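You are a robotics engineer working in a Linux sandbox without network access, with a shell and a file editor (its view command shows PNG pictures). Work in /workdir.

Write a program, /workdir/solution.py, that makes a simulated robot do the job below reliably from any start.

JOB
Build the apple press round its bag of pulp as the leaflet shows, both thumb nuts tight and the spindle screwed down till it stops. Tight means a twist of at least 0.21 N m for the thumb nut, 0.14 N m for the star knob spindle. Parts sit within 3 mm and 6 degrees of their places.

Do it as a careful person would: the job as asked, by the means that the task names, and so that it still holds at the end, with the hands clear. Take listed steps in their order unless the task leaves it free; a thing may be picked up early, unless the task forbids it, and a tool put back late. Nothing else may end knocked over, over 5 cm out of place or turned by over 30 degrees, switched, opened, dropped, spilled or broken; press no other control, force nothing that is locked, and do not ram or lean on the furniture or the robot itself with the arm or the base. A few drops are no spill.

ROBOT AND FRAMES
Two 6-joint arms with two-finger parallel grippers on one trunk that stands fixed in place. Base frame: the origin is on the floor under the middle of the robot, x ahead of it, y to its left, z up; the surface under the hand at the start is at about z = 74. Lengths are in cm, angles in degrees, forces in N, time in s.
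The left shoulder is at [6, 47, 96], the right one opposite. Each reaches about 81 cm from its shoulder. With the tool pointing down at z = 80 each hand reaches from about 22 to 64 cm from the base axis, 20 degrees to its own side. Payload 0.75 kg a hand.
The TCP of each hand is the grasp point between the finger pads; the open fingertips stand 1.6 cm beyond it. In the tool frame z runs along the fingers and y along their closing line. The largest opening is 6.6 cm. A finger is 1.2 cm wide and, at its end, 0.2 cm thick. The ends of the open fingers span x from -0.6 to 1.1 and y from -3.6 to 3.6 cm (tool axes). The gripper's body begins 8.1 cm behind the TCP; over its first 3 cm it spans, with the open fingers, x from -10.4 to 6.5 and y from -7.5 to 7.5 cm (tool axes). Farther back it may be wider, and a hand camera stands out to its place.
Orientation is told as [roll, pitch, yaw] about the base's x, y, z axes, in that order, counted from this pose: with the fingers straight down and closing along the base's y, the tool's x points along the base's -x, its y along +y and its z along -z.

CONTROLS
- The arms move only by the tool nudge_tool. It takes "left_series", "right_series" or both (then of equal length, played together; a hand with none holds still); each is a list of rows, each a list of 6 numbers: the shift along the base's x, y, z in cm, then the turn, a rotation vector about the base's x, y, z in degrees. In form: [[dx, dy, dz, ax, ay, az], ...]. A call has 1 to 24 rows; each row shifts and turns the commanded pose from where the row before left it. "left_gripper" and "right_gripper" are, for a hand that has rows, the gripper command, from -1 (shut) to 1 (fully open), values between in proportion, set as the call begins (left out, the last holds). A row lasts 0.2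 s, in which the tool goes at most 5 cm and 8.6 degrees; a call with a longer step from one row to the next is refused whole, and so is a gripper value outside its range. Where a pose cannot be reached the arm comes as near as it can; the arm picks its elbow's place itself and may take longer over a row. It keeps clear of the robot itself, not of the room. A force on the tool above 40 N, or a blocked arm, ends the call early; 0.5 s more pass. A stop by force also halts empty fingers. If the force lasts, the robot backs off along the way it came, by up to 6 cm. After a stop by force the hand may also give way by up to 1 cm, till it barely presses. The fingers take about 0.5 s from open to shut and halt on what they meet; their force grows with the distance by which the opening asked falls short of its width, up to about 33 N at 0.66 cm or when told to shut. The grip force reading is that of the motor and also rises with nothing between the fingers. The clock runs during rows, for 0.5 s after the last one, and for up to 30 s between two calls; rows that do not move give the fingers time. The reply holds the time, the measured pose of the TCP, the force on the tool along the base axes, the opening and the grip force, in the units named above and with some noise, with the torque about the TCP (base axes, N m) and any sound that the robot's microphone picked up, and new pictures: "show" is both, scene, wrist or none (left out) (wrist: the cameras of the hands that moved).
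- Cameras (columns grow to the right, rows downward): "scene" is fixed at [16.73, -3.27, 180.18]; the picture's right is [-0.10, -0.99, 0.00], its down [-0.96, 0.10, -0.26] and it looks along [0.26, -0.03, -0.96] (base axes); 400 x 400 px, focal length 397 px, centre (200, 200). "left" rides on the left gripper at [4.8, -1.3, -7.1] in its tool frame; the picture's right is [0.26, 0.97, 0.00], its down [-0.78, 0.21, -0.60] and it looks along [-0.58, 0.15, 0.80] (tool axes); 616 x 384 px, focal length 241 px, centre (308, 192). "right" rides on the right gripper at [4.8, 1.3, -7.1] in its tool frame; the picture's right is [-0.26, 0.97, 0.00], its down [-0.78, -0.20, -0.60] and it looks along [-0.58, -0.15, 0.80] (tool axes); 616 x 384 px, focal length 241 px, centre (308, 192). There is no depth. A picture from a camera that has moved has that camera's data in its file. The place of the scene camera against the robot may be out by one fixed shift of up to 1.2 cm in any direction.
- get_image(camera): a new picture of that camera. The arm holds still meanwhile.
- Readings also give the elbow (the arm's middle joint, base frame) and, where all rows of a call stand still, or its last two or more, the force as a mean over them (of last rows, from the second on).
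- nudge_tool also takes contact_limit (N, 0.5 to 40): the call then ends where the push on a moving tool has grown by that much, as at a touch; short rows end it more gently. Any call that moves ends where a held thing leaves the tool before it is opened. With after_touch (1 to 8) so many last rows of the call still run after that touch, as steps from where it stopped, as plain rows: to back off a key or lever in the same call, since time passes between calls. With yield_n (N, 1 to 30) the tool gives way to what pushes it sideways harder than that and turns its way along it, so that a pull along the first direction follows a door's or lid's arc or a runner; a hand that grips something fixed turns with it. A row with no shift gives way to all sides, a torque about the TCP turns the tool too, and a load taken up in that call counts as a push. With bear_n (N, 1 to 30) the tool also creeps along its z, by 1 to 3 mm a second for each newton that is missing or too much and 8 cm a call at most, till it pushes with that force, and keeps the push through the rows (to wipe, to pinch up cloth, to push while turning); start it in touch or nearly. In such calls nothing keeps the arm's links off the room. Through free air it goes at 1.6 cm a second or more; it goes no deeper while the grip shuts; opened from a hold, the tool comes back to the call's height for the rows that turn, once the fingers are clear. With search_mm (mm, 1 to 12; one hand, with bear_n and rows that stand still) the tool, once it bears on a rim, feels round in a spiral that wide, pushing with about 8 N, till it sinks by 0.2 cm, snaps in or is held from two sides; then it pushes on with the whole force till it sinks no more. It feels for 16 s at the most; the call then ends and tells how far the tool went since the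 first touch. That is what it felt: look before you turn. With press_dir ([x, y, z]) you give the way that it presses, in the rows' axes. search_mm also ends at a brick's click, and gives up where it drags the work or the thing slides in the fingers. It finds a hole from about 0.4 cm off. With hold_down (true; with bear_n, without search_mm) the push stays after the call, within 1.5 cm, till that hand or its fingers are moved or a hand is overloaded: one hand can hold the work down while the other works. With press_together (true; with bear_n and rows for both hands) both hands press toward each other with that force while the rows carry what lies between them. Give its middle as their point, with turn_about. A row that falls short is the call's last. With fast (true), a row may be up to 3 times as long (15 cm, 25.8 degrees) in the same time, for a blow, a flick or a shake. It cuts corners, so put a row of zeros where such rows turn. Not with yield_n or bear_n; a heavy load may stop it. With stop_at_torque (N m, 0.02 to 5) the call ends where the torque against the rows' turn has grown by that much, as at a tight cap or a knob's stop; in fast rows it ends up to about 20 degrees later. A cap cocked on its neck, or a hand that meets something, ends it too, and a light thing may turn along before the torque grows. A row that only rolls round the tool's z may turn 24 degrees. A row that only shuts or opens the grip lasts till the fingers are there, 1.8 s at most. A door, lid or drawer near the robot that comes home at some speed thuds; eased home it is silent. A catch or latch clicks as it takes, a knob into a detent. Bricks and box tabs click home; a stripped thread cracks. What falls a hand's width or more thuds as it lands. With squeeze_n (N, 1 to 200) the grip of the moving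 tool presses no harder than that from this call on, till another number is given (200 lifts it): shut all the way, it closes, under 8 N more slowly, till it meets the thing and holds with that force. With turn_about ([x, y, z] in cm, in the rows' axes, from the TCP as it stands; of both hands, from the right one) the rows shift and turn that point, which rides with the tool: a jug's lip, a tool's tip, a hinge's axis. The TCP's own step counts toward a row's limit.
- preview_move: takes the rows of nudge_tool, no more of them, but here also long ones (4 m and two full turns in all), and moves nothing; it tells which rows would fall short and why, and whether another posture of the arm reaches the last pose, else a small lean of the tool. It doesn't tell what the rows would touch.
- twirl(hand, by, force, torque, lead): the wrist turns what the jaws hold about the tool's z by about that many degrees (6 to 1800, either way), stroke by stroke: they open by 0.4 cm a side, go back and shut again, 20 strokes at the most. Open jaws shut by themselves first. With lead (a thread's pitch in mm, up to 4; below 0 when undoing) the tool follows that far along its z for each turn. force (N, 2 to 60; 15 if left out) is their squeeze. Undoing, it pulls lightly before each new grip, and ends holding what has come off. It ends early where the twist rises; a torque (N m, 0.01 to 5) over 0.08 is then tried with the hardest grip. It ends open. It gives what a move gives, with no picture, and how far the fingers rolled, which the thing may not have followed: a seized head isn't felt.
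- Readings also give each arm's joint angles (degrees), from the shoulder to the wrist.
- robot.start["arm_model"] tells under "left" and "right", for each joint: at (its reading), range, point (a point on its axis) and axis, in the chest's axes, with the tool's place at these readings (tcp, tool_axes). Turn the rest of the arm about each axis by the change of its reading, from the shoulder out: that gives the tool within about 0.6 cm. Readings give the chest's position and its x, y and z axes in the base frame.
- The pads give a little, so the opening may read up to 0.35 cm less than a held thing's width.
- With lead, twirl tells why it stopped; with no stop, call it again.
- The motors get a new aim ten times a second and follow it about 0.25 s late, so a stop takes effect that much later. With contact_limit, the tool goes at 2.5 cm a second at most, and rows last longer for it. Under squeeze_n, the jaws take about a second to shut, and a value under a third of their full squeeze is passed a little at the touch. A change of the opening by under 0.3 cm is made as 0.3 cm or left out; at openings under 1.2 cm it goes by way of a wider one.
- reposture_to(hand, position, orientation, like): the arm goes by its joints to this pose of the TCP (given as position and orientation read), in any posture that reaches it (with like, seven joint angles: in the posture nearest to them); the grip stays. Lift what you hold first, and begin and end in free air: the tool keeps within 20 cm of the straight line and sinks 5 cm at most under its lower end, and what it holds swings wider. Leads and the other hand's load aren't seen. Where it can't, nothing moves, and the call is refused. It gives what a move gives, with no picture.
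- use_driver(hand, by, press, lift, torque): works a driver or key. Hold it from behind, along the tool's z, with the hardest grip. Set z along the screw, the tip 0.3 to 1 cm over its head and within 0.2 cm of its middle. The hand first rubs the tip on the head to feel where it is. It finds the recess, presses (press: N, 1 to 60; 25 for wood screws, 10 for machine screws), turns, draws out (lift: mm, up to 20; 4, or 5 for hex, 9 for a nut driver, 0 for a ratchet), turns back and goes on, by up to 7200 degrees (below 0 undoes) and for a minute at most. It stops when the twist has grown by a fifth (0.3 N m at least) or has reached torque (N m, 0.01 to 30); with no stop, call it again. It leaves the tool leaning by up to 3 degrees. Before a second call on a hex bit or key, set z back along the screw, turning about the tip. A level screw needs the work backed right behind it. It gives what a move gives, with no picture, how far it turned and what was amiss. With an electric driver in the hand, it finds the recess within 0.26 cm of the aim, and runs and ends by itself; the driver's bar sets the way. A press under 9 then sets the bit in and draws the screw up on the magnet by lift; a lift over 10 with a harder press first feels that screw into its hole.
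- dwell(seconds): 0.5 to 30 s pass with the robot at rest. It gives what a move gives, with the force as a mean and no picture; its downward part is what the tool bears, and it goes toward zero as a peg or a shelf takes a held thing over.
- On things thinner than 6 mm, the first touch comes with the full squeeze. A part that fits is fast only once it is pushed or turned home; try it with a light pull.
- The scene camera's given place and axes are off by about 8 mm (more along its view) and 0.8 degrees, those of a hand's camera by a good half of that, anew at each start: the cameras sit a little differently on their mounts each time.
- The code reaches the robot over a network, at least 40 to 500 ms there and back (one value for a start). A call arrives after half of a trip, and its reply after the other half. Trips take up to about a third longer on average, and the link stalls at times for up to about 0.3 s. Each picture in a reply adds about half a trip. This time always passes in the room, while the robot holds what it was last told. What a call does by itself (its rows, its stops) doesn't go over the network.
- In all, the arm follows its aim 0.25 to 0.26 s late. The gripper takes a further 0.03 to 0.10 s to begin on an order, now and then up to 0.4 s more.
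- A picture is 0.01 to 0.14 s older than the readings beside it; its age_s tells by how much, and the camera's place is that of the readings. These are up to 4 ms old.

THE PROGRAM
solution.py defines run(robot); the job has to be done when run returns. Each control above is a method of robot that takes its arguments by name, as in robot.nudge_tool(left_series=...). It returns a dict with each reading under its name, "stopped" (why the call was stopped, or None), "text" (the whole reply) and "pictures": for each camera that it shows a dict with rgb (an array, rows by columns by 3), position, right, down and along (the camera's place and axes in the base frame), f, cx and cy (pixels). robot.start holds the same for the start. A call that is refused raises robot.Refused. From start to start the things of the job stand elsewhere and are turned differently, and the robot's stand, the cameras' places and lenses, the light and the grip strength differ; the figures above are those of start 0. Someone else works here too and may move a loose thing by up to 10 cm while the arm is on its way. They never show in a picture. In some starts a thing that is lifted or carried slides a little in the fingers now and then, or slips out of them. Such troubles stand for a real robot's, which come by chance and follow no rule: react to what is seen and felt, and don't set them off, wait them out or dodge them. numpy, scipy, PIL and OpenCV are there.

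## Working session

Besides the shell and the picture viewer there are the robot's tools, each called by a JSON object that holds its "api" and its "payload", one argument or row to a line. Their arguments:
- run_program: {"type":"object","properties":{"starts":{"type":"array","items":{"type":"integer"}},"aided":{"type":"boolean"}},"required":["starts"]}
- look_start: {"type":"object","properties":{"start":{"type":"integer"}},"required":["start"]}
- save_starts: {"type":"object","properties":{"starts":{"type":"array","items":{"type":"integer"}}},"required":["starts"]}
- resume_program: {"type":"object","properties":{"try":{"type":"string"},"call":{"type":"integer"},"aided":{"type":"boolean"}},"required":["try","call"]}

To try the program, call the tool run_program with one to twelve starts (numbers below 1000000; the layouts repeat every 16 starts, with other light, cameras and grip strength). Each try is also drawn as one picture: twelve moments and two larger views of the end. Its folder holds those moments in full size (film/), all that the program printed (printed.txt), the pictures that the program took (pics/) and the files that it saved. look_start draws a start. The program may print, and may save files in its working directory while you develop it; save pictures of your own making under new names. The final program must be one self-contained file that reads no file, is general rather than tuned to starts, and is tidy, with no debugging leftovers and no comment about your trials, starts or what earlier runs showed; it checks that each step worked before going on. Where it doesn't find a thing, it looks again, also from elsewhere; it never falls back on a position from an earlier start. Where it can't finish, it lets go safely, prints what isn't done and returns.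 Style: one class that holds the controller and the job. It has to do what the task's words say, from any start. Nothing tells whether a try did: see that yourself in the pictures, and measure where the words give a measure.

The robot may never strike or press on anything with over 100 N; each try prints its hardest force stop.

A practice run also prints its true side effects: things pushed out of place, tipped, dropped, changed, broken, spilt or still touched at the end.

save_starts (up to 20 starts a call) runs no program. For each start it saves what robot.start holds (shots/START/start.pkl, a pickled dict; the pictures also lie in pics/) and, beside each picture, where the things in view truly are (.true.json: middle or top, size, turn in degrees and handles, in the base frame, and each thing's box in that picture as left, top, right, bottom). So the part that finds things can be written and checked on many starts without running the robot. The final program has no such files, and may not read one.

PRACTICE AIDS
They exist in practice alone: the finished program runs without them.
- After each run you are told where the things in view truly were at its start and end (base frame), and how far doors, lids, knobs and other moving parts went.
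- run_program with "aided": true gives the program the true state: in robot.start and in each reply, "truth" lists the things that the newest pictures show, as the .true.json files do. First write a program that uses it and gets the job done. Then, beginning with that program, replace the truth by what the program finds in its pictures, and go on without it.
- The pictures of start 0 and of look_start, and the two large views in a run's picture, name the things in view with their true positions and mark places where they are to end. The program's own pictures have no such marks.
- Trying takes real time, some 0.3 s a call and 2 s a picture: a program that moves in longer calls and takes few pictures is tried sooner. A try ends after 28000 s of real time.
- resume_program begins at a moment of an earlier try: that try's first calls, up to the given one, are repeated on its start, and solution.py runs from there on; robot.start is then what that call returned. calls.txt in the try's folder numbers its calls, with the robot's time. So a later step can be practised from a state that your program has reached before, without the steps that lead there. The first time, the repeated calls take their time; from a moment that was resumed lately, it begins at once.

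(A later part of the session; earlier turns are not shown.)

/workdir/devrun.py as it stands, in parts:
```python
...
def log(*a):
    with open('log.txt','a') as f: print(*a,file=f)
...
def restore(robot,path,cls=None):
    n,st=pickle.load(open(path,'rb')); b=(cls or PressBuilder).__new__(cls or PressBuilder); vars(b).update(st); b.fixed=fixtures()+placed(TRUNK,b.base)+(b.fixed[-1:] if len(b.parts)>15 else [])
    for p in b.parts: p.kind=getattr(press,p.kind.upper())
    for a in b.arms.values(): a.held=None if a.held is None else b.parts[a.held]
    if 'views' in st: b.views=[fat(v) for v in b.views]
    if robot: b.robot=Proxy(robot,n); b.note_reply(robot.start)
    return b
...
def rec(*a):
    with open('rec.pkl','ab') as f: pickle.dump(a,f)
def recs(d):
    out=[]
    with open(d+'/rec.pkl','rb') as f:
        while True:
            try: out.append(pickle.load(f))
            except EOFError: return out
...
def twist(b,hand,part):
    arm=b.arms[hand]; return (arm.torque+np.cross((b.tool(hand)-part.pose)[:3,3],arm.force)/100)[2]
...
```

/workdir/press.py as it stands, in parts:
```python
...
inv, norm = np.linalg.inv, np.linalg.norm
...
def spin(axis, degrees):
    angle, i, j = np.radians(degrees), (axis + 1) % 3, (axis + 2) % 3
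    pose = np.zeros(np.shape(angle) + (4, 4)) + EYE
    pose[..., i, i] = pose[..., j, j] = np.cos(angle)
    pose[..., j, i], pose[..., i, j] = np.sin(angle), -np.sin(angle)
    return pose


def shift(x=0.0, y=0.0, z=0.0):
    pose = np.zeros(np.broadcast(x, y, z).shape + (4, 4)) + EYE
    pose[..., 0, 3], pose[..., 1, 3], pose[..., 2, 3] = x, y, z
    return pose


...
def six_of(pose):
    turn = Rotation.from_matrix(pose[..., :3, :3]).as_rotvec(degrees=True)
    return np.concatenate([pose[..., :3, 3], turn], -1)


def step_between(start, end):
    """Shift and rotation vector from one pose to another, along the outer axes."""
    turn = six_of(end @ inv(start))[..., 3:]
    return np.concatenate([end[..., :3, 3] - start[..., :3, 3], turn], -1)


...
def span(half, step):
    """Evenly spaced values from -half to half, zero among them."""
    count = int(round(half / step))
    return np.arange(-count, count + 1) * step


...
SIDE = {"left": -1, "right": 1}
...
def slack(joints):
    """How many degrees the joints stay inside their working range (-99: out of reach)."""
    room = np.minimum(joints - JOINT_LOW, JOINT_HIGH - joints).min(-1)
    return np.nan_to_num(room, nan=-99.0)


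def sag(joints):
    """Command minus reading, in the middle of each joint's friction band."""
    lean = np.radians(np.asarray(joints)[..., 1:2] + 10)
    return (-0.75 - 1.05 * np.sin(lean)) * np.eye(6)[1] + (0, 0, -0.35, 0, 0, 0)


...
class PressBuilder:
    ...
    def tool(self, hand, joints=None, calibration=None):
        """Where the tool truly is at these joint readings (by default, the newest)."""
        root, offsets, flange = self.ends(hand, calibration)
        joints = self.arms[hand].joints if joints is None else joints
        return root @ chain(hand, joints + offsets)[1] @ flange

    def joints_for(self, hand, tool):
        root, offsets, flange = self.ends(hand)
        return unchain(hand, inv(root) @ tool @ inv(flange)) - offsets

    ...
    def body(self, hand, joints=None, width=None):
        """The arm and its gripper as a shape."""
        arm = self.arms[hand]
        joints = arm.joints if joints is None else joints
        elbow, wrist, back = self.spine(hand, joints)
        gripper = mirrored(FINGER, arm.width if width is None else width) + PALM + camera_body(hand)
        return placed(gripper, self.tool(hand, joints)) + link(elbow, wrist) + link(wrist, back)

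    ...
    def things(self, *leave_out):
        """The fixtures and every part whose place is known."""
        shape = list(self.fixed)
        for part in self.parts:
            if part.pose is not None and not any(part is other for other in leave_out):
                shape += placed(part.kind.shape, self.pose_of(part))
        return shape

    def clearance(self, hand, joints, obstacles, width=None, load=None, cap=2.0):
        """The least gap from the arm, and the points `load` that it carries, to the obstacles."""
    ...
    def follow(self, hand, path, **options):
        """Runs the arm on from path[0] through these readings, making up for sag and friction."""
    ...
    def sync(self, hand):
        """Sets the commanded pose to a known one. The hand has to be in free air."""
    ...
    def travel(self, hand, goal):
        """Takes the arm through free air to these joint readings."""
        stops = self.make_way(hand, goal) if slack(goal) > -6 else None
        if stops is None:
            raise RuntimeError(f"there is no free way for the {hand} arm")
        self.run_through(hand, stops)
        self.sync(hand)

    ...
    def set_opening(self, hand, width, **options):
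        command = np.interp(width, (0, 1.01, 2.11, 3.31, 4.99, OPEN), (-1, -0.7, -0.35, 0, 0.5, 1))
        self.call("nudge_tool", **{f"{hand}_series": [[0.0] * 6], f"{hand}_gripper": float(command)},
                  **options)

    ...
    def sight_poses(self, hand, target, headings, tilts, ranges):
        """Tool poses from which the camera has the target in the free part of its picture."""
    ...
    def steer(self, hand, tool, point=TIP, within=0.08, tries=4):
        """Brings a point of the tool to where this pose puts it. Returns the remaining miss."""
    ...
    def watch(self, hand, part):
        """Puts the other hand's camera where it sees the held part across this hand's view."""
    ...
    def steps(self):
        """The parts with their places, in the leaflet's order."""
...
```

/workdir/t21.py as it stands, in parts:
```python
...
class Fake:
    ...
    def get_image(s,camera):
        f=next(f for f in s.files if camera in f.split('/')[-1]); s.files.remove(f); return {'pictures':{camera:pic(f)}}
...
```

```bash
cd /workdir; awk '/STEP 16/{f=1} f' runs/036_start19/log.txt | grep -B1 "^Z 15" | head -2; grep -n "CHECKPOINT step1[5-8]" runs/036_start19/log.txt; ./lf 036 31 "STEP 0" 26 140 | tail -17; ./lf 036 31 "STEP 10" 12 140;  ./lf 036 17 "STEP 18" 9 160
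```

```text
  [s106 call 996]
Z 15 [-0.02  9.79 16.95]
538:CHECKPOINT step15 850 cpu 224 clock 1313.5
611:CHECKPOINT step16 1028 cpu 228 clock 1649.8
724:CHECKPOINT step17 1300 cpu 233 clock 2120.2
796:CHECKPOINT step18 1463 cpu 240 clock 2393.8
seat [ 0.07 -0.01 -0.01] [-0.5  1.5  3.9]
part [ 0.07 -0.02 -0.05 -0.06 -0.1   0.14] 0.85 184
MOVE stave right w2.37 h8.45 t30 cost 2.1 drop 0.00 [-5.   1.6  3.5]->[ 5.  -1.6  3.5]
part [-0.04  0.04  0.02 -0.05 -0.13 -0.8 ] 0.85 92
at [ 0.06 -0.14 -0.05] [ 0.04 -0.02  0.08] shut 2.3 2.37 [-0.03 -0.06 -0.05]
lift [0.01 0.03 0.23] 2.3 [-0.4  0.2 -3.4]
watch 4.781322365199282 122 [ -2.15 -22.58 -10.52] 0.5697174703929008
grip [-0.   -0.04 -0.06  1.49 -0.55  1.16] 0.72 180
enter [0. 0. 0.] [0. 0. 0.] [-0.2  -0.01 -0.64] [2.2 3.5 8.2]
  push [-0.48  0.01 -0.61] [ 2.   3.  10.5]
enter [-0.29  0.01  0.  ] [0. 0. 0.] [-0.01  0.04 -0.73] [-0.5 -1.3  6.7]
  push [-0.27  0.04 -0.7 ] [ 1.   0.2 10.3]
enter [-0.45  0.04  0.  ] [0. 0. 0.] [-0.01  0.07 -0.67] [4.4 3.2 9.4]
  push [-0.09  0.05 -0.67] [1.  1.  9.2]
grip [-0.08  0.02 -0.07  0.25  7.95 -0.64] 0.74 175
enter [0. 0. 0.] [0. 0. 0.] [ 0.05  0.   -0.07] [1.5 1.8 1.2]
grip [-0.01 -0.01  0.02  0.38  0.06  0.98] 0.77 131
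STEP 10 hoop
MOVE hoop right w1.82 h2.15 t0 cost 1.5 drop 0.00 [-15.3 -26.1   0.8]->[ 0.   0.  10.6]
part [-0.09  0.02 -0.    0.05  0.08  0.  ] 0.74 154
at [-0.02  0.01 -0.04] [-0.02  0.01 -0.04] shut 1.66 1.82 [ 0.04 -0.03 -0.06]
lift [-0.15 -0.06 -0.2 ] 1.66 [-0.8 -0.6 -5.1]
watch 2.860315955847249 122 [ -3.11 -22.46 -10.52] -0.10827978968918715
grip [ 0.2  -0.05  0.03  0.39  0.3  -0.  ] 0.76 273
enter [0. 0. 0.] [0. 0. 0.] [-0.16 -0.02 -0.3 ] [1.4 1.7 2.7]
  push [-0.14  0.01  0.01] [0.9 1.1 1.8]
grip [-0.11  0.18 -0.33  0.79 -1.48 -0.16] 0.56 260
seat [0.06 0.28 0.82] [1.  0.7 2.5]
grip [-0.19 -0.14  0.1   0.04 -4.75  0.1 ] 0.45 267
STEP 18 spindle
MOVE spindle right w4.90 h7.47 t48 cost 2.5 drop 0.00 [  7.2 -34.8   3. ]->[ 0.   0.  14.8]
part [-0.33  0.18  0.    0.01 -0.01  0.65] 0.54 107
at [ 0.01  0.06 -0.  ] [ 0.01  0.06 -0.  ] shut 4.25 4.9 [ 0.07 -0.05  0.03]
lift [ 0.07 -0.02 -0.07] 4.25 [ 6.2  0.4 -5.7]
  ! 1102 nudge_tool stopped in row 7 (right hand): the held thing left the tool; the commanded  {}
TROUBLE the right arm stopped short: stopped in row 7 (right hand): the held thing left the tool; the commanded pose is now the measured one
identify spindle True False w 0.95 s 0.57 c 0.74 91 1 [ -0.76 -43.44   3.89] [ 0.01 -0.   -1.  ]
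identify spindle True True w 0.89 s 0.53 c 0.71 257 3 [ -0.76 -43.65   3.72] [ 0. -0. -1.]
```

```bash
cd /workdir; ./lf 036 31 "STEP 1 " 40 140 | awk '/STEP 2/{exit} 1' | tail -9; awk '/STEP 10/{f=1} f' runs/036_start31/log.txt | grep "\[s" | head -5 | tr '\n' ' '; cat sv.py
```

```text
at [ 0.17 -0.06  0.05] [ 0.05 -0.   -0.03] shut 2.3 2.37 [-0.04  0.08  0.02]
lift [0.01 0.06 0.29] 2.3 [-0.5  0.5 -4.2]
watch 2.818477095232772 121 [ -1.23 -19.01  -8.84] 0.28164023866220966
grip [-0.02  0.05 -0.02  1.25 -0.05  0.57] 0.74 195
enter [0. 0. 0.] [0. 0. 0.] [ 0.04  0.03 -0.03] [2.  1.2 2.6]
grip [ 0.    0.02 -0.01  0.14  0.1   0.48] 0.71 169
seat [-0.01  0.08  0.73] [2.  1.2 2.6]
part [-0.01  0.05 -0.07  0.13  0.03  0.16] 0.8 185
CHECKPOINT step1 244 cpu 166 clock 415.5
  [s73 call 656]   [s74 call 673]   [s75 call 682]   [s76 call 685]   [s77 call 689] """sv.py RUN n1 n2 ... : shows stored fits"""
from devrun import *
import glob
d=sorted(glob.glob('/workdir/runs/%s*'%sys.argv[1]))[0]; ims=[]; raw='-r' in sys.argv; wide='-w' in sys.argv
for n in [a for a in sys.argv[2:] if a[0]!='-']:
    D=pickle.load(open(d+'/s/%03d.pkl'%int(n),'rb')); K=getattr(press,D['kind'].upper()); S=placed(K.shape,D['pose']); P=moved(D['pose'],K.skin); c=(P.max(0)+P.min(0))/2; r=norm(P-c,axis=1).max()*1.25+.8
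    for v in D['views']:
        v=fat(v)
        if wide: ims.append(draw(v,None if raw else S+fixtures(),D['others'],sc=1.4,text=n+v.hand))
        else: ims.append(draw(v,None if raw else S,fixtures()+D['others'],sc=min(8,200/(r*241/norm(v.pose[:3,3]-c))),crop=(c,200),text=n+v.hand))
sheet(ims,min(len(ims),2 if wide else 4))
```

```bash
cd /workdir; python sv.py 036_start31 74 77; awk '/STEP 2 /{f=1} f' runs/036_start31/log.txt | awk '/STEP 10/{exit} 1' | grep "^MOVE\|^seat" | cut -c1-110 | grep -A1 "\->\[ *[0-9]\|\->\[ *-0\. " | head -12
```

```text
MOVE stave right w0.98 h8.37 t6 cost 1.0 drop 0.00 [-5.1  1.6  3.5]->[ 3.1 -4.3  3.5]
seat [-0.06  0.01  0.17] [1.1 0.7 3. ]
--
MOVE stave right w2.37 h9.10 t24 cost 4.6 drop 0.70 [-5.   1.6  3.5]->[3.1 4.3 3.5]
seat [-0.07  0.01  0.28] [-5.  -4.5  1.6]
--
MOVE stave right w0.98 h8.38 t12 cost 1.5 drop 0.00 [-3.2  4.2  3.5]->[-0.  -5.3  3.5]
seat [ 0.08 -0.07  0.14] [1.6 0.6 2.5]
MOVE stave left w0.98 h7.88 t48 cost 3.1 drop 0.00 [ 0.  28.2  0.8]->[0.  5.3 3.5]
seat [ 0.05 -0.02  0.02] [-0.1 -0.4  3.2]grep: warning: stray \ before -
```

View /workdir/v/m.png

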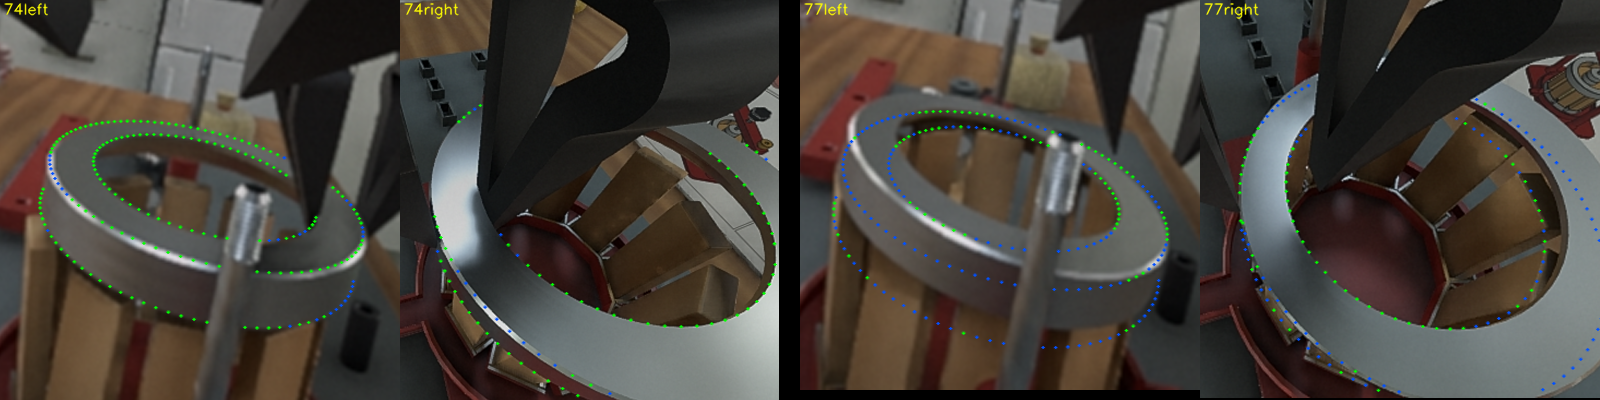

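```bash
cd /workdir; cat > solution.py <<'E'
import sys; sys.path.insert(0,'/workdir')
from devrun import *
@guard
def run(robot):
    b=restore(robot,'/workdir/runs/036_start19/step15.ck'); part,target=list(b.steps())[16]
    part.pose=shift(0,9.8,16.95); hand='left'; arm=b.arms[hand]
    for h in SIDE: b.arms[h].aim=b.arms[h].joints+sag(b.arms[h].joints); b.sync(h)
    arc=b.arc(part,target); b.watch(hand,part)
    def tr():
        r=robot.get_image(camera='right'); T=r['truth']; T=T['things'] if isinstance(T,dict) else T
        return ' '.join('%s %s y%d t%s'%(t['name'][-4:],t['centre'][:2],t['yaw'],t.get('tilt')) for t in T if 'hoop' in t['name'] or ('nut' in t['name'] and t['centre'][2]>85))
    def tools(turns): return shift(0,9.8,16.9)@turns@arc.hold.pose
    log('T',tr())
    for stroke in range(4):
        T=tools(arc.turns); now=abs(six_of(T@inv(b.tool(hand)))[:,5]).argmin()
        if now: b.follow(hand,b.joints_for(hand,T[now::-1]))
        b.sync(hand); b.steer(hand,T[0],within=.12); b.set_opening(hand,0,squeeze_n=200)
        a=0; hit=0; free=None
        while a<120:
            d=1.5 if hit else 6
            b.follow(hand,b.joints_for(hand,tools(spin(Z,-a-np.array([0,d/3,2*d/3,d]))@arc.turns[0]))); a+=d
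            tw=twist(b,hand,part); free=tw if free is None else free
            turned=-six_of(b.tool(hand)@inv(T[0]))[5]
            lag=b.joints_for(hand,tools(spin(Z,-a)@arc.turns[0]))-arm.joints
            if a-turned>1.2 or tw>.28: hit+=1
            rec('tight',stroke,a,turned,tw,arm.force,arm.torque,arm.width,arm.aim,arm.joints)
            if hit or a in (6,60,120): log('S%d a%.1f t%.1f tw%.2f w%.2f'%(stroke,a,turned,tw,arm.width),arm.force.round(0),lag.round(1),tr())
            if tw>.62 or hit>12: break
        b.set_opening(hand,4.3); log('open',tr())
        if hit: break
E
ls runs | tail -2
```

```text
036_start30
036_start31
```

{"api": "resume_program", "payload": {
  "try": "036_start19",
  "call": 996,
  "aided": true
}}

```text
start 19: the program ran to its end; ended at 1608 s after 7 calls; force stops 0; side effects: press nut0 is still touched; picture: runs/037_start19/film.png
truly, at the start (base frame, cm): stave middle [56.5, 26.0, 79.1], turned -90.0 degrees; stave middle [56.5, 20.2, 79.1], turned -90.0 degrees; stave middle [56.5, 14.4, 79.1], turned -90.0 degrees; stave middle [56.5, 8.6, 79.1], turned -90.0 degrees; stave middle [48.0, 26.0, 79.1], turned -90.0 degrees; stave middle [48.0, 20.2, 79.1], turned -90.0 degrees; stave middle [48.0, 14.4, 79.1], turned -90.0 degrees; stave middle [48.0, 8.6, 79.1], turned -90.0 degrees; stave middle [39.5, 26.0, 79.1], turned -90.0 degrees; stave middle [39.5, 20.2, 79.1], turned -90.0 degrees; steel hoop middle [38.5, -29.5, 75.8], turned -90.0 degrees; apple pulp bag middle [36.9, -51.9, 78.0], turned 19.0 degrees; pressing plate middle [50.5, -27.0, 76.8], turned -90.0 degrees; cross beam middle [58.5, -34.0, 76.9], turned -90.0 degrees; black sleeve middle [33.3, -0.2, 76.7],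 turned -68.0 degrees; black sleeve middle [61.5, 4.3, 76.7], turned -130.0 degrees
truly, at the end (base frame, cm): stave middle [53.0, -9.6, 81.7], turned -108.0 degrees; stave middle [53.0, -6.3, 81.7], turned -73.0 degrees; stave middle [51.1, -12.2, 81.7], turned -144.0 degrees; stave middle [51.1, -3.7, 81.7], turned -35.0 degrees; stave middle [48.0, -13.3, 81.7], turned -180.0 degrees; stave middle [48.0, -2.7, 81.7], turned 0.0 degrees; stave middle [44.9, -3.7, 81.7], turned -144.0 degrees; stave middle [42.9, -6.3, 81.7], turned 72.0 degrees; steel hoop middle [47.9, -7.9, 85.5], turned 0.0 degrees; apple pulp bag middle [48.0, -8.0, 81.5], turned 40.0 degrees; pressing plate middle [48.0, -7.9, 85.2], turned -70.0 degrees; cross beam middle [48.0, -7.9, 90.1], turned -90.0 degrees; black sleeve middle [48.0, -17.8, 87.5], turned -103.0 degrees; black sleeve middle [48.0, 1.9, 87.5], turned -110.0 degrees; thumb nut middle [48.0, 1.8, 91.8], turned 166.0 degrees; thumb nut middle [30.1, 4.3, 75.7], turned 76.0 degrees
```

```bash
cd /workdir; grep -v "^  fix" runs/037_start19/log.txt | cut -c1-170 | tail -12
```

```text
         ~^^^^^^^
  File "solution.py", line 16, in run
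    if now: b.follow(hand,b.joints_for(hand,T[now::-1]))
            ~~~~~~~~^^^^^^^^^^^^^^^^^^^^^^^^^^^^^^^^^^^^
  File "/workdir/press.py", line 823, in follow
    return self.send(hand, path[1:] + sag(path[1:]) + arm.trim + FRICTION * push, **options)
           ~~~~~~~~~^^^^^^^^^^^^^^^^^^^^^^^^^^^^^^^^^^^^^^^^^^^^^^^^^^^^^^^^^^^^^^^^^^^^^^^^
  File "/workdir/press.py", line 812, in send
    raise RuntimeError(f"the {hand} arm stopped short: {reply['stopped']}")
RuntimeError: the left arm stopped short: None

END calls 856 wall 7 cpu 1
```

```bash
cd /workdir; grep -v "^  fix" runs/037_start19/log.txt | cut -c1-250 | head -5; sed -n '993,999p' runs/036_start19/calls.txt | cut -c1-120; tail -7 runs/037_start19/calls.txt | cut -c1-120
```

```text
watch 3.0327505563939403 161 [ 16.23   5.78 -12.01] -0.21642159964026306
T hoop [47.9, -8.0] y0 t0
  ! 856 nudge_tool None {'left hand out of reach, approached as far as the arm can': 'row 16 (row 16: the arm would meet the other arm; short by 0.1 cm and 6.0 degrees)'}
Traceback (most recent call last):
  File "/workdir/devrun.py", line 44, in run
993 1592.8 s nudge_tool
994 1594.6 s nudge_tool
995 1594.7 s get_image
996 1594.8 s get_image
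997 1599.8 s nudge_tool
998 1600.6 s reposture_to
999 1601.5 s nudge_tool
997 1595.6 s reposture_to
998 1596.4 s reposture_to
999 1602.0 s nudge_tool
1000 1602.8 s nudge_tool
1001 1603.6 s reposture_to
1002 1603.6 s get_image
1003 1608.0 s nudge_tool
```

```bash
cd /workdir; python - <<'E'
s=open('solution.py').read()
s=s.replace("b.watch(hand,part)","""T=shift(0,9.8,16.9)@arc.turns@arc.hold.pose
    ob=b.things()+sum([b.body(hand,j) for j in b.joints_for(hand,T[::5])],[])
    P=b.sight_poses('right',(0,9.8,18),span(75,15),np.arange(30,90,10),(25,30,36))[0]; J=b.joints_for('right',P)
    k=min([k for k in range(len(P)) if slack(J[k])>4 and b.clearance('right',J[k],ob,cap=9)[0]>7],key=lambda k:norm(P[k][:3,3]-(0,9.8,18))+20*abs(P[k][2,2]+.4))
    b.travel('right',J[k])""").replace("arc=b.arc(part,target); T=","arc=b.arc(part,target)\n    T=")
open('solution.py','w').write(s)
E
```

```text
(no output)
```

{"api": "resume_program", "payload": {
  "try": "036_start19",
  "call": 996,
  "aided": true
}}

```text
start 19: the program ran to its end; ended at 1676 s after 79 calls; force stops 0; side effects: none; picture: runs/038_start19/film.png
truly, at the start (base frame, cm): stave middle [56.5, 26.0, 79.1], turned -90.0 degrees; stave middle [56.5, 20.2, 79.1], turned -90.0 degrees; stave middle [56.5, 14.4, 79.1], turned -90.0 degrees; stave middle [56.5, 8.6, 79.1], turned -90.0 degrees; stave middle [48.0, 26.0, 79.1], turned -90.0 degrees; stave middle [48.0, 20.2, 79.1], turned -90.0 degrees; stave middle [48.0, 14.4, 79.1], turned -90.0 degrees; stave middle [48.0, 8.6, 79.1], turned -90.0 degrees; stave middle [39.5, 26.0, 79.1], turned -90.0 degrees; stave middle [39.5, 20.2, 79.1], turned -90.0 degrees; steel hoop middle [38.5, -29.5, 75.8], turned -90.0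 degrees; apple pulp bag middle [36.9, -51.9, 78.0], turned 19.0 degrees; pressing plate middle [50.5, -27.0, 76.8], turned -90.0 degrees; cross beam middle [58.5, -34.0, 76.9], turned -90.0 degrees; black sleeve middle [33.3, -0.2, 76.7], turned -68.0 degrees; black sleeve middle [61.5, 4.3, 76.7], turned -130.0 degrees
truly, at the end (base frame, cm): stave middle [53.0, -9.6, 81.7], turned -108.0 degrees; stave middle [53.0, -6.3, 81.7], turned -73.0 degrees; stave middle [51.1, -12.2, 81.7], turned -144.0 degrees; stave middle [51.1, -3.7, 81.7], turned -35.0 degrees; stave middle [48.0, -2.7, 81.7], turned 0.0 degrees; stave middle [45.0, -3.7, 81.7], turned -144.0 degrees; stave middle [42.9, -6.3, 81.7], turned 72.0 degrees; steel hoop middle [47.9, -8.0, 85.5], turned 0.0 degrees; apple pulp bag middle [48.0, -8.0, 81.5], turned 40.0 degrees; pressing plate middle [48.0, -7.9, 85.2], turned -70.0 degrees; cross beam middle [48.0, -7.9, 90.1], turned -90.0 degrees; black sleeve middle [48.0, 1.9, 87.5], turned -110.0 degrees; thumb nut middle [48.0, 1.8, 91.7], turned -41.0 degrees; thumb nut middle [30.1, 4.3, 75.7], turned 76.0 degrees; star knob spindle middle [51.4, -51.4, 75.5], turned -126.0 degrees; press base middle [46.7, -8.0, 83.7], turned -90.0 degrees
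```

```bash
cd /workdir; grep -v "^  fix" runs/038_start19/log.txt | cut -c1-170 | tail -42
```

```text
T hoop [47.9, -8.0] y0 t0  nut [48.0, 1.8] y118 t0
S0 a6.0 t5.9 tw0.18 w2.90 [  5. -10.   1.] [-0.1  0.2 -0.2  0.2 -0.1 -0.2] hoop [47.9, -8.0] y0 t0  nut [48.0, 1.8] y112 t0
S0 a60.0 t60.1 tw0.01 w2.90 [-1.  1.  4.] [-0.   0.2 -0.   0.2 -0.3  0.1] hoop [47.9, -8.0] y0 t0  nut [48.0, 1.8] y57 t0
S0 a120.0 t119.8 tw0.15 w2.88 [-10.   5.   1.] [-0.1  0.4 -0.4  0.4  0.2 -0.2] hoop [47.9, -8.0] y0 t0  nut [48.0, 1.8] y-4 t0
open hoop [47.9, -8.0] y0 t0  nut [48.0, 1.8] y-4 t0
S1 a6.0 t5.9 tw0.20 w2.90 [  5. -11.  -0.] [-0.1  0.1 -0.  -0.1 -0.3  0. ] hoop [47.9, -8.0] y0 t0  nut [48.0, 1.8] y-10 t0
S1 a42.0 t41.9 tw0.32 w2.74 [ 3. -7.  0.] [-0.   0.2 -0.1 -0.3 -0.3  0.2] hoop [47.9, -8.0] y0 t0  nut [48.0, 1.8] y-29 t0
S1 a43.5 t43.1 tw0.32 w2.71 [ 2. -5.  1.] [-0.1  0.   0.2 -0.4 -0.8  0. ] hoop [47.9, -8.0] y0 t0  nut [48.0, 1.8] y-30 t0
S1 a45.0 t44.7 tw0.29 w2.71 [ 2. -5.  0.] [-0.   0.   0.2 -0.6 -0.8  0.3] hoop [47.9, -8.0] y0 t0  nut [48.0, 1.8] y-32 t0
S1 a46.5 t46.2 tw0.25 w2.74 [ 3. -5.  0.] [ 0.   0.1  0.1 -0.5 -0.7  0.1] hoop [47.9, -8.0] y0 t0  nut [48.0, 1.8] y-33 t0
S1 a48.0 t47.6 tw0.33 w2.74 [ 4. -7.  1.] [-0.  -0.   0.4 -0.5 -1.   0.1] hoop [47.9, -8.0] y0 t0  nut [48.0, 1.8] y-34 t0
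S1 a49.5 t49.1 tw0.34 w2.74 [ 4. -6. -0.] [-0.   0.1 -0.  -0.  -0.4 -0.5] hoop [47.9, -8.0] y0 t0  nut [48.0, 1.8] y-35 t0
S1 a51.0 t50.7 tw0.29 w2.74 [ 3. -5.  1.] [-0.   0.1  0.  -0.1 -0.5 -0.2] hoop [47.9, -8.0] y0 t0  nut [48.0, 1.8] y-37 t0
S1 a52.5 t52.1 tw0.35 w2.74 [ 2. -4.  2.] [-0.  -0.   0.2 -0.1 -0.8 -0.4] hoop [47.9, -8.0] y0 t0  nut [48.0, 1.8] y-38 t0
S1 a54.0 t53.3 tw0.35 w2.74 [ 5. -7.  0.] [-0.1  0.1 -0.1  0.5 -0.3 -1.2] hoop [47.9, -8.0] y0 t0  nut [48.0, 1.8] y-39 t0
S1 a55.5 t54.9 tw0.25 w2.76 [-5.  4.  2.] [-0.   0.1  0.  -0.  -0.4 -0.7] hoop [47.9, -8.0] y0 t0  nut [48.0, 1.8] y-39 t0
S1 a57.0 t56.6 tw0.35 w2.78 [ 1. -2.  4.] [ 0.1  0.   0.1 -0.3 -0.5 -0.3] hoop [47.9, -8.0] y0 t0  nut [48.0, 1.8] y-40 t0
S1 a58.5 t58.0 tw0.33 w2.78 [ 0. -1.  1.] [ 0.   0.   0.1 -0.  -0.5 -0.7] hoop [47.9, -8.0] y0 t0  nut [48.0, 1.8] y-41 t0
S1 a60.0 t59.9 tw0.35 w2.81 [ 3. -3.  3.] [ 0.2  0.  -0.  -0.8 -0.3  0.5] hoop [47.9, -8.0] y0 t0  nut [48.0, 1.8] y-41 t0
S1 a61.5 t61.0 tw0.29 w2.83 [-4.  2.  0.] [-0.   0.1 -0.   0.4 -0.2 -0.9] hoop [47.9, -8.0] y0 t0  nut [48.0, 1.8] y-41 t0
S1 a63.0 t62.9 tw0.34 w2.83 [-5.  3.  0.] [ 0.1  0.   0.1 -0.5 -0.4  0.2] hoop [47.9, -8.0] y0 t0  nut [48.0, 1.8] y-41 t0
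open hoop [47.9, -8.0] y0 t0  nut [48.0, 1.8] y-41 t0
END calls 907 wall 83 cpu 1
```

```bash
cd /workdir; cat > t26.py <<'E'
from devrun import *
b=restore(None,'runs/036_start19/step15.ck')
R=[r for r in recs('runs/038_start19') if r[0]=='tight']
def jt(q,F,T):
    P=b.tool('left',q); return np.array([ (lambda s: s[:3]@F/100+np.radians(s[3:])@T)(step_between(P,b.tool('left',q+.01*e)))/np.radians(.01) for e in np.eye(6)])
for _,s,a,t,tw,F,T,w,aim,q in R:
    if (s==0 and a%12==0 and a<75) or (s==1 and (a%6==0)): print(s,a,'%.2f'%tw,'%.2f'%w,jt(q,F,T).round(2),(aim-q-sag(q)).round(1))
E
python t26.py
```

```text
0 12 0.19 2.90 [ 1.83 -1.6  -3.01 -0.38 -1.94  0.01] [-0.3 -0.3  0.4 -0.1 -0.2 -0.3]
0 24 0.16 2.90 [ 1.74 -0.47 -2.57 -0.26 -1.78 -0.04] [-0.3 -0.2  0.2  0.  -0.1 -0.4]
0 36 0.14 2.90 [ 0.59 -0.72 -2.48 -0.35 -1.35 -0.04] [-0.3 -0.4  0.6 -0.  -0.6 -0.3]
0 48 0.07 2.90 [ 0.93 -0.54 -2.36 -0.03 -1.38  0.01] [-0.3 -0.4  0.7  0.3 -0.7 -0.5]
0 60 0.01 2.90 [ 0.14 -2.4  -1.21 -0.07 -0.19 -0.07] [-0.3  1.   0.   0.2 -0.5 -0.2]
0 72 0.08 2.90 [ 0.67 -0.8   0.74  0.04  0.68  0.03] [-0.3  1.3 -0.9  0.2  0.6 -0.3]
1 6 0.20 2.90 [ 2.24 -0.07 -2.32  0.08 -2.34  0.1 ] [-0.3 -0.5  0.3 -0.3 -0.3 -0.3]
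1 12 0.21 2.90 [ 1.47 -0.04 -2.45 -0.24 -2.16  0.06] [-0.2 -0.5  0.4 -0.3 -0.4  0.1]
1 18 0.27 2.90 [ 1.87 -0.04 -1.92 -0.07 -1.56  0.06] [-0.3 -0.6  0.5 -0.2 -0.6 -0.3]
1 24 0.27 2.85 [ 1.48 -0.19 -1.94 -0.03 -1.36  0.08] [-0.4 -0.4  0.2 -0.2 -0.5 -0.3]
1 30 0.13 2.78 [ 1.19 -0.83 -2.28 -0.22 -1.33 -0.03] [-0.3 -0.5  0.4 -0.3 -0.7 -0.2]
1 36 0.28 2.74 [ 1.34 -0.42 -2.21 -0.07 -1.3   0.07] [-0.2 -0.5  0.4 -0.5 -0.5  0.1]
1 42 0.32 2.74 [ 1.11 -0.29 -1.83  0.01 -0.99  0.1 ] [-0.3 -0.5  0.2 -0.2 -0.4 -0.1]
1 48.0 0.33 2.74 [ 0.46 -0.7  -2.31 -0.07 -1.17  0.12] [-0.3 -0.7  0.7 -0.3 -1.1 -0.2]
1 54.0 0.35 2.74 [ 0.39 -0.15 -1.95  0.3  -1.05  0.33] [-0.3 -0.4  0.2  0.6 -0.3 -1.5]
1 60.0 0.35 2.81 [-0.24 -1.74 -2.05  0.12 -0.83  0.23] [-0.1  0.4  0.2 -0.7 -0.4  0.2]
```

```bash
cd /workdir; python - <<'E'
s=open('solution.py').read()
s=s[:s.index("    for stroke in range(4):")].replace("'%s %s y%d t%s'%(t['name'][-4:],t['centre'][:2],t['yaw'],t.get('tilt'))","'%s y%d'%(t['centre'][:2],t['yaw'])")
s+='''    def go(th,step,total):
        T=tools(arc.turns); now=abs(six_of(T@inv(b.tool(hand)))[:,5]).argmin()
        if now: b.follow(hand,b.joints_for(hand,T[now::-1]))
        b.sync(hand); b.steer(hand,T[0],within=.12); b.set_opening(hand,0,squeeze_n=200); w=arm.width
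        P=tools(spin(Z,-np.arange(0,total+.1,step))@arc.turns[0])
        stop=b.follow(hand,b.joints_for(hand,P),stop_at_torque=th)
        turned=-six_of(b.tool(hand)@inv(T[0]))[5]; off=(b.tool(hand)@inv(arc.hold.pose))[:3,3]-(0,9.8,16.9)
        log('th%.2f %s t%.0f w%.2f %.2f'%(th,stop,turned,w,arm.width),off,tr())
        b.set_opening(hand,4.3); return stop
    go(.03,6,110)
    for th in (.03,.06,.1,.14,.18,.21,.24,.27,.3,.33,.36,.4,.45):
        go(th,1.5,36) or go(th,1.5,36)
    log('end',tr())
'''
open('solution.py','w').write(s)
E
```

```text
(no output)
```

{"api": "resume_program", "payload": {
  "try": "036_start19",
  "call": 996,
  "aided": true
}}

```text
start 19: the program ran to its end; ended at 1743 s after 110 calls; force stops 0; side effects: none; picture: runs/039_start19/film.png
truly, at the start (base frame, cm): stave middle [56.5, 26.0, 79.1], turned -90.0 degrees; stave middle [56.5, 20.2, 79.1], turned -90.0 degrees; stave middle [56.5, 14.4, 79.1], turned -90.0 degrees; stave middle [56.5, 8.6, 79.1], turned -90.0 degrees; stave middle [48.0, 26.0, 79.1], turned -90.0 degrees; stave middle [48.0, 20.2, 79.1], turned -90.0 degrees; stave middle [48.0, 14.4, 79.1], turned -90.0 degrees; stave middle [48.0, 8.6, 79.1], turned -90.0 degrees; stave middle [39.5, 26.0, 79.1], turned -90.0 degrees; stave middle [39.5, 20.2, 79.1], turned -90.0 degrees; steel hoop middle [38.5, -29.5, 75.8], turned -90.0 degrees; apple pulp bag middle [36.9, -51.9, 78.0], turned 19.0 degrees; pressing plate middle [50.5, -27.0, 76.8], turned -90.0 degrees; cross beam middle [58.5, -34.0, 76.9], turned -90.0 degrees; black sleeve middle [33.3, -0.2, 76.7], turned -68.0 degrees; black sleeve middle [61.5, 4.3, 76.7], turned -130.0 degrees
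truly, at the end (base frame, cm): stave middle [53.0, -9.6, 81.7], turned -108.0 degrees; stave middle [53.0, -6.3, 81.7], turned -73.0 degrees; stave middle [51.1, -12.2, 81.7], turned -144.0 degrees; stave middle [51.1, -3.7, 81.7], turned -35.0 degrees; stave middle [47.9, -2.7, 81.7], turned 0.0 degrees; stave middle [44.9, -3.7, 81.7], turned -144.0 degrees; stave middle [42.9, -6.3, 81.7], turned 72.0 degrees; steel hoop middle [47.8, -7.9, 85.5], turned 0.0 degrees; apple pulp bag middle [48.0, -8.0, 81.5], turned 40.0 degrees; pressing plate middle [48.0, -7.9, 85.2], turned -70.0 degrees; cross beam middle [48.0, -7.9, 90.1], turned -90.0 degrees; black sleeve middle [48.0, 1.9, 87.5], turned -110.0 degrees; thumb nut middle [48.0, 1.8, 91.7], turned -45.0 degrees; thumb nut middle [30.1, 4.3, 75.7], turned 76.0 degrees; star knob spindle middle [51.4, -51.4, 75.5], turned -126.0 degrees; press base middle [46.6, -8.0, 83.7], turned -90.0 degrees
```

```bash
cd /workdir; grep -v "^  fix\|^  !.*torque" runs/039_start19/log.txt | cut -c1-170 | tail -32
```

```text
T [47.9, -8.0] y0 [48.0, 1.8] y118
th0.03 None t108 w2.90 2.90 [-0.02 -0.01  0.19] [47.9, -8.0] y0 [48.0, 1.8] y9
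th0.03 True t4 w2.76 2.74 [-0.09  0.04  0.03] [47.9, -8.0] y0 [48.0, 1.8] y6
th0.06 True t26 w2.81 2.71 [-0.12  0.08 -0.29] [47.9, -7.9] y0 [48.0, 1.8] y-14
th0.10 True t5 w2.92 2.92 [-0.04  0.06 -0.08] [47.9, -7.9] y0 [48.0, 1.8] y-21
th0.14 True t15 w2.85 2.88 [-0.06  0.06 -0.09] [47.9, -7.9] y0 [48.0, 1.8] y-35
th0.18 True t3 w2.74 2.71 [-0.06  0.05 -0.13] [47.9, -7.9] y0 [48.0, 1.8] y-36
th0.21 True t4 w2.74 2.71 [-0.01  0.08  0.12] [47.9, -7.9] y0 [48.0, 1.8] y-36
th0.24 True t4 w2.76 2.71 [-0.01  0.05 -0.17] [47.9, -7.9] y0 [48.0, 1.8] y-37
th0.27 True t6 w2.76 2.71 [-0.06  0.05 -0.16] [47.9, -7.9] y0 [48.0, 1.8] y-38
th0.30 True t8 w2.78 2.71 [-0.18  0.05 -0.19] [47.9, -7.9] y0 [48.0, 1.8] y-39
th0.33 True t9 w2.81 2.74 [-0.17  0.05 -0.3 ] [47.9, -7.9] y0 [48.0, 1.8] y-40
th0.36 True t9 w2.81 2.71 [-0.17  0.05 -0.2 ] [47.9, -7.9] y0 [48.0, 1.8] y-41
th0.40 True t13 w2.83 2.76 [-0.08  0.04  0.08] [47.9, -7.9] y0 [48.0, 1.8] y-44
th0.45 None t36 w2.85 2.92 [-0.13  0.11 -0.27] [47.8, -7.9] y0 [48.0, 1.8] y-45
th0.45 True t14 w2.85 2.74 [-0.06  0.06  0.13] [47.8, -7.9] y0 [48.0, 1.8] y-45
end [47.8, -7.9] y0 [48.0, 1.8] y-45
END calls 943 wall 132 cpu 1
```

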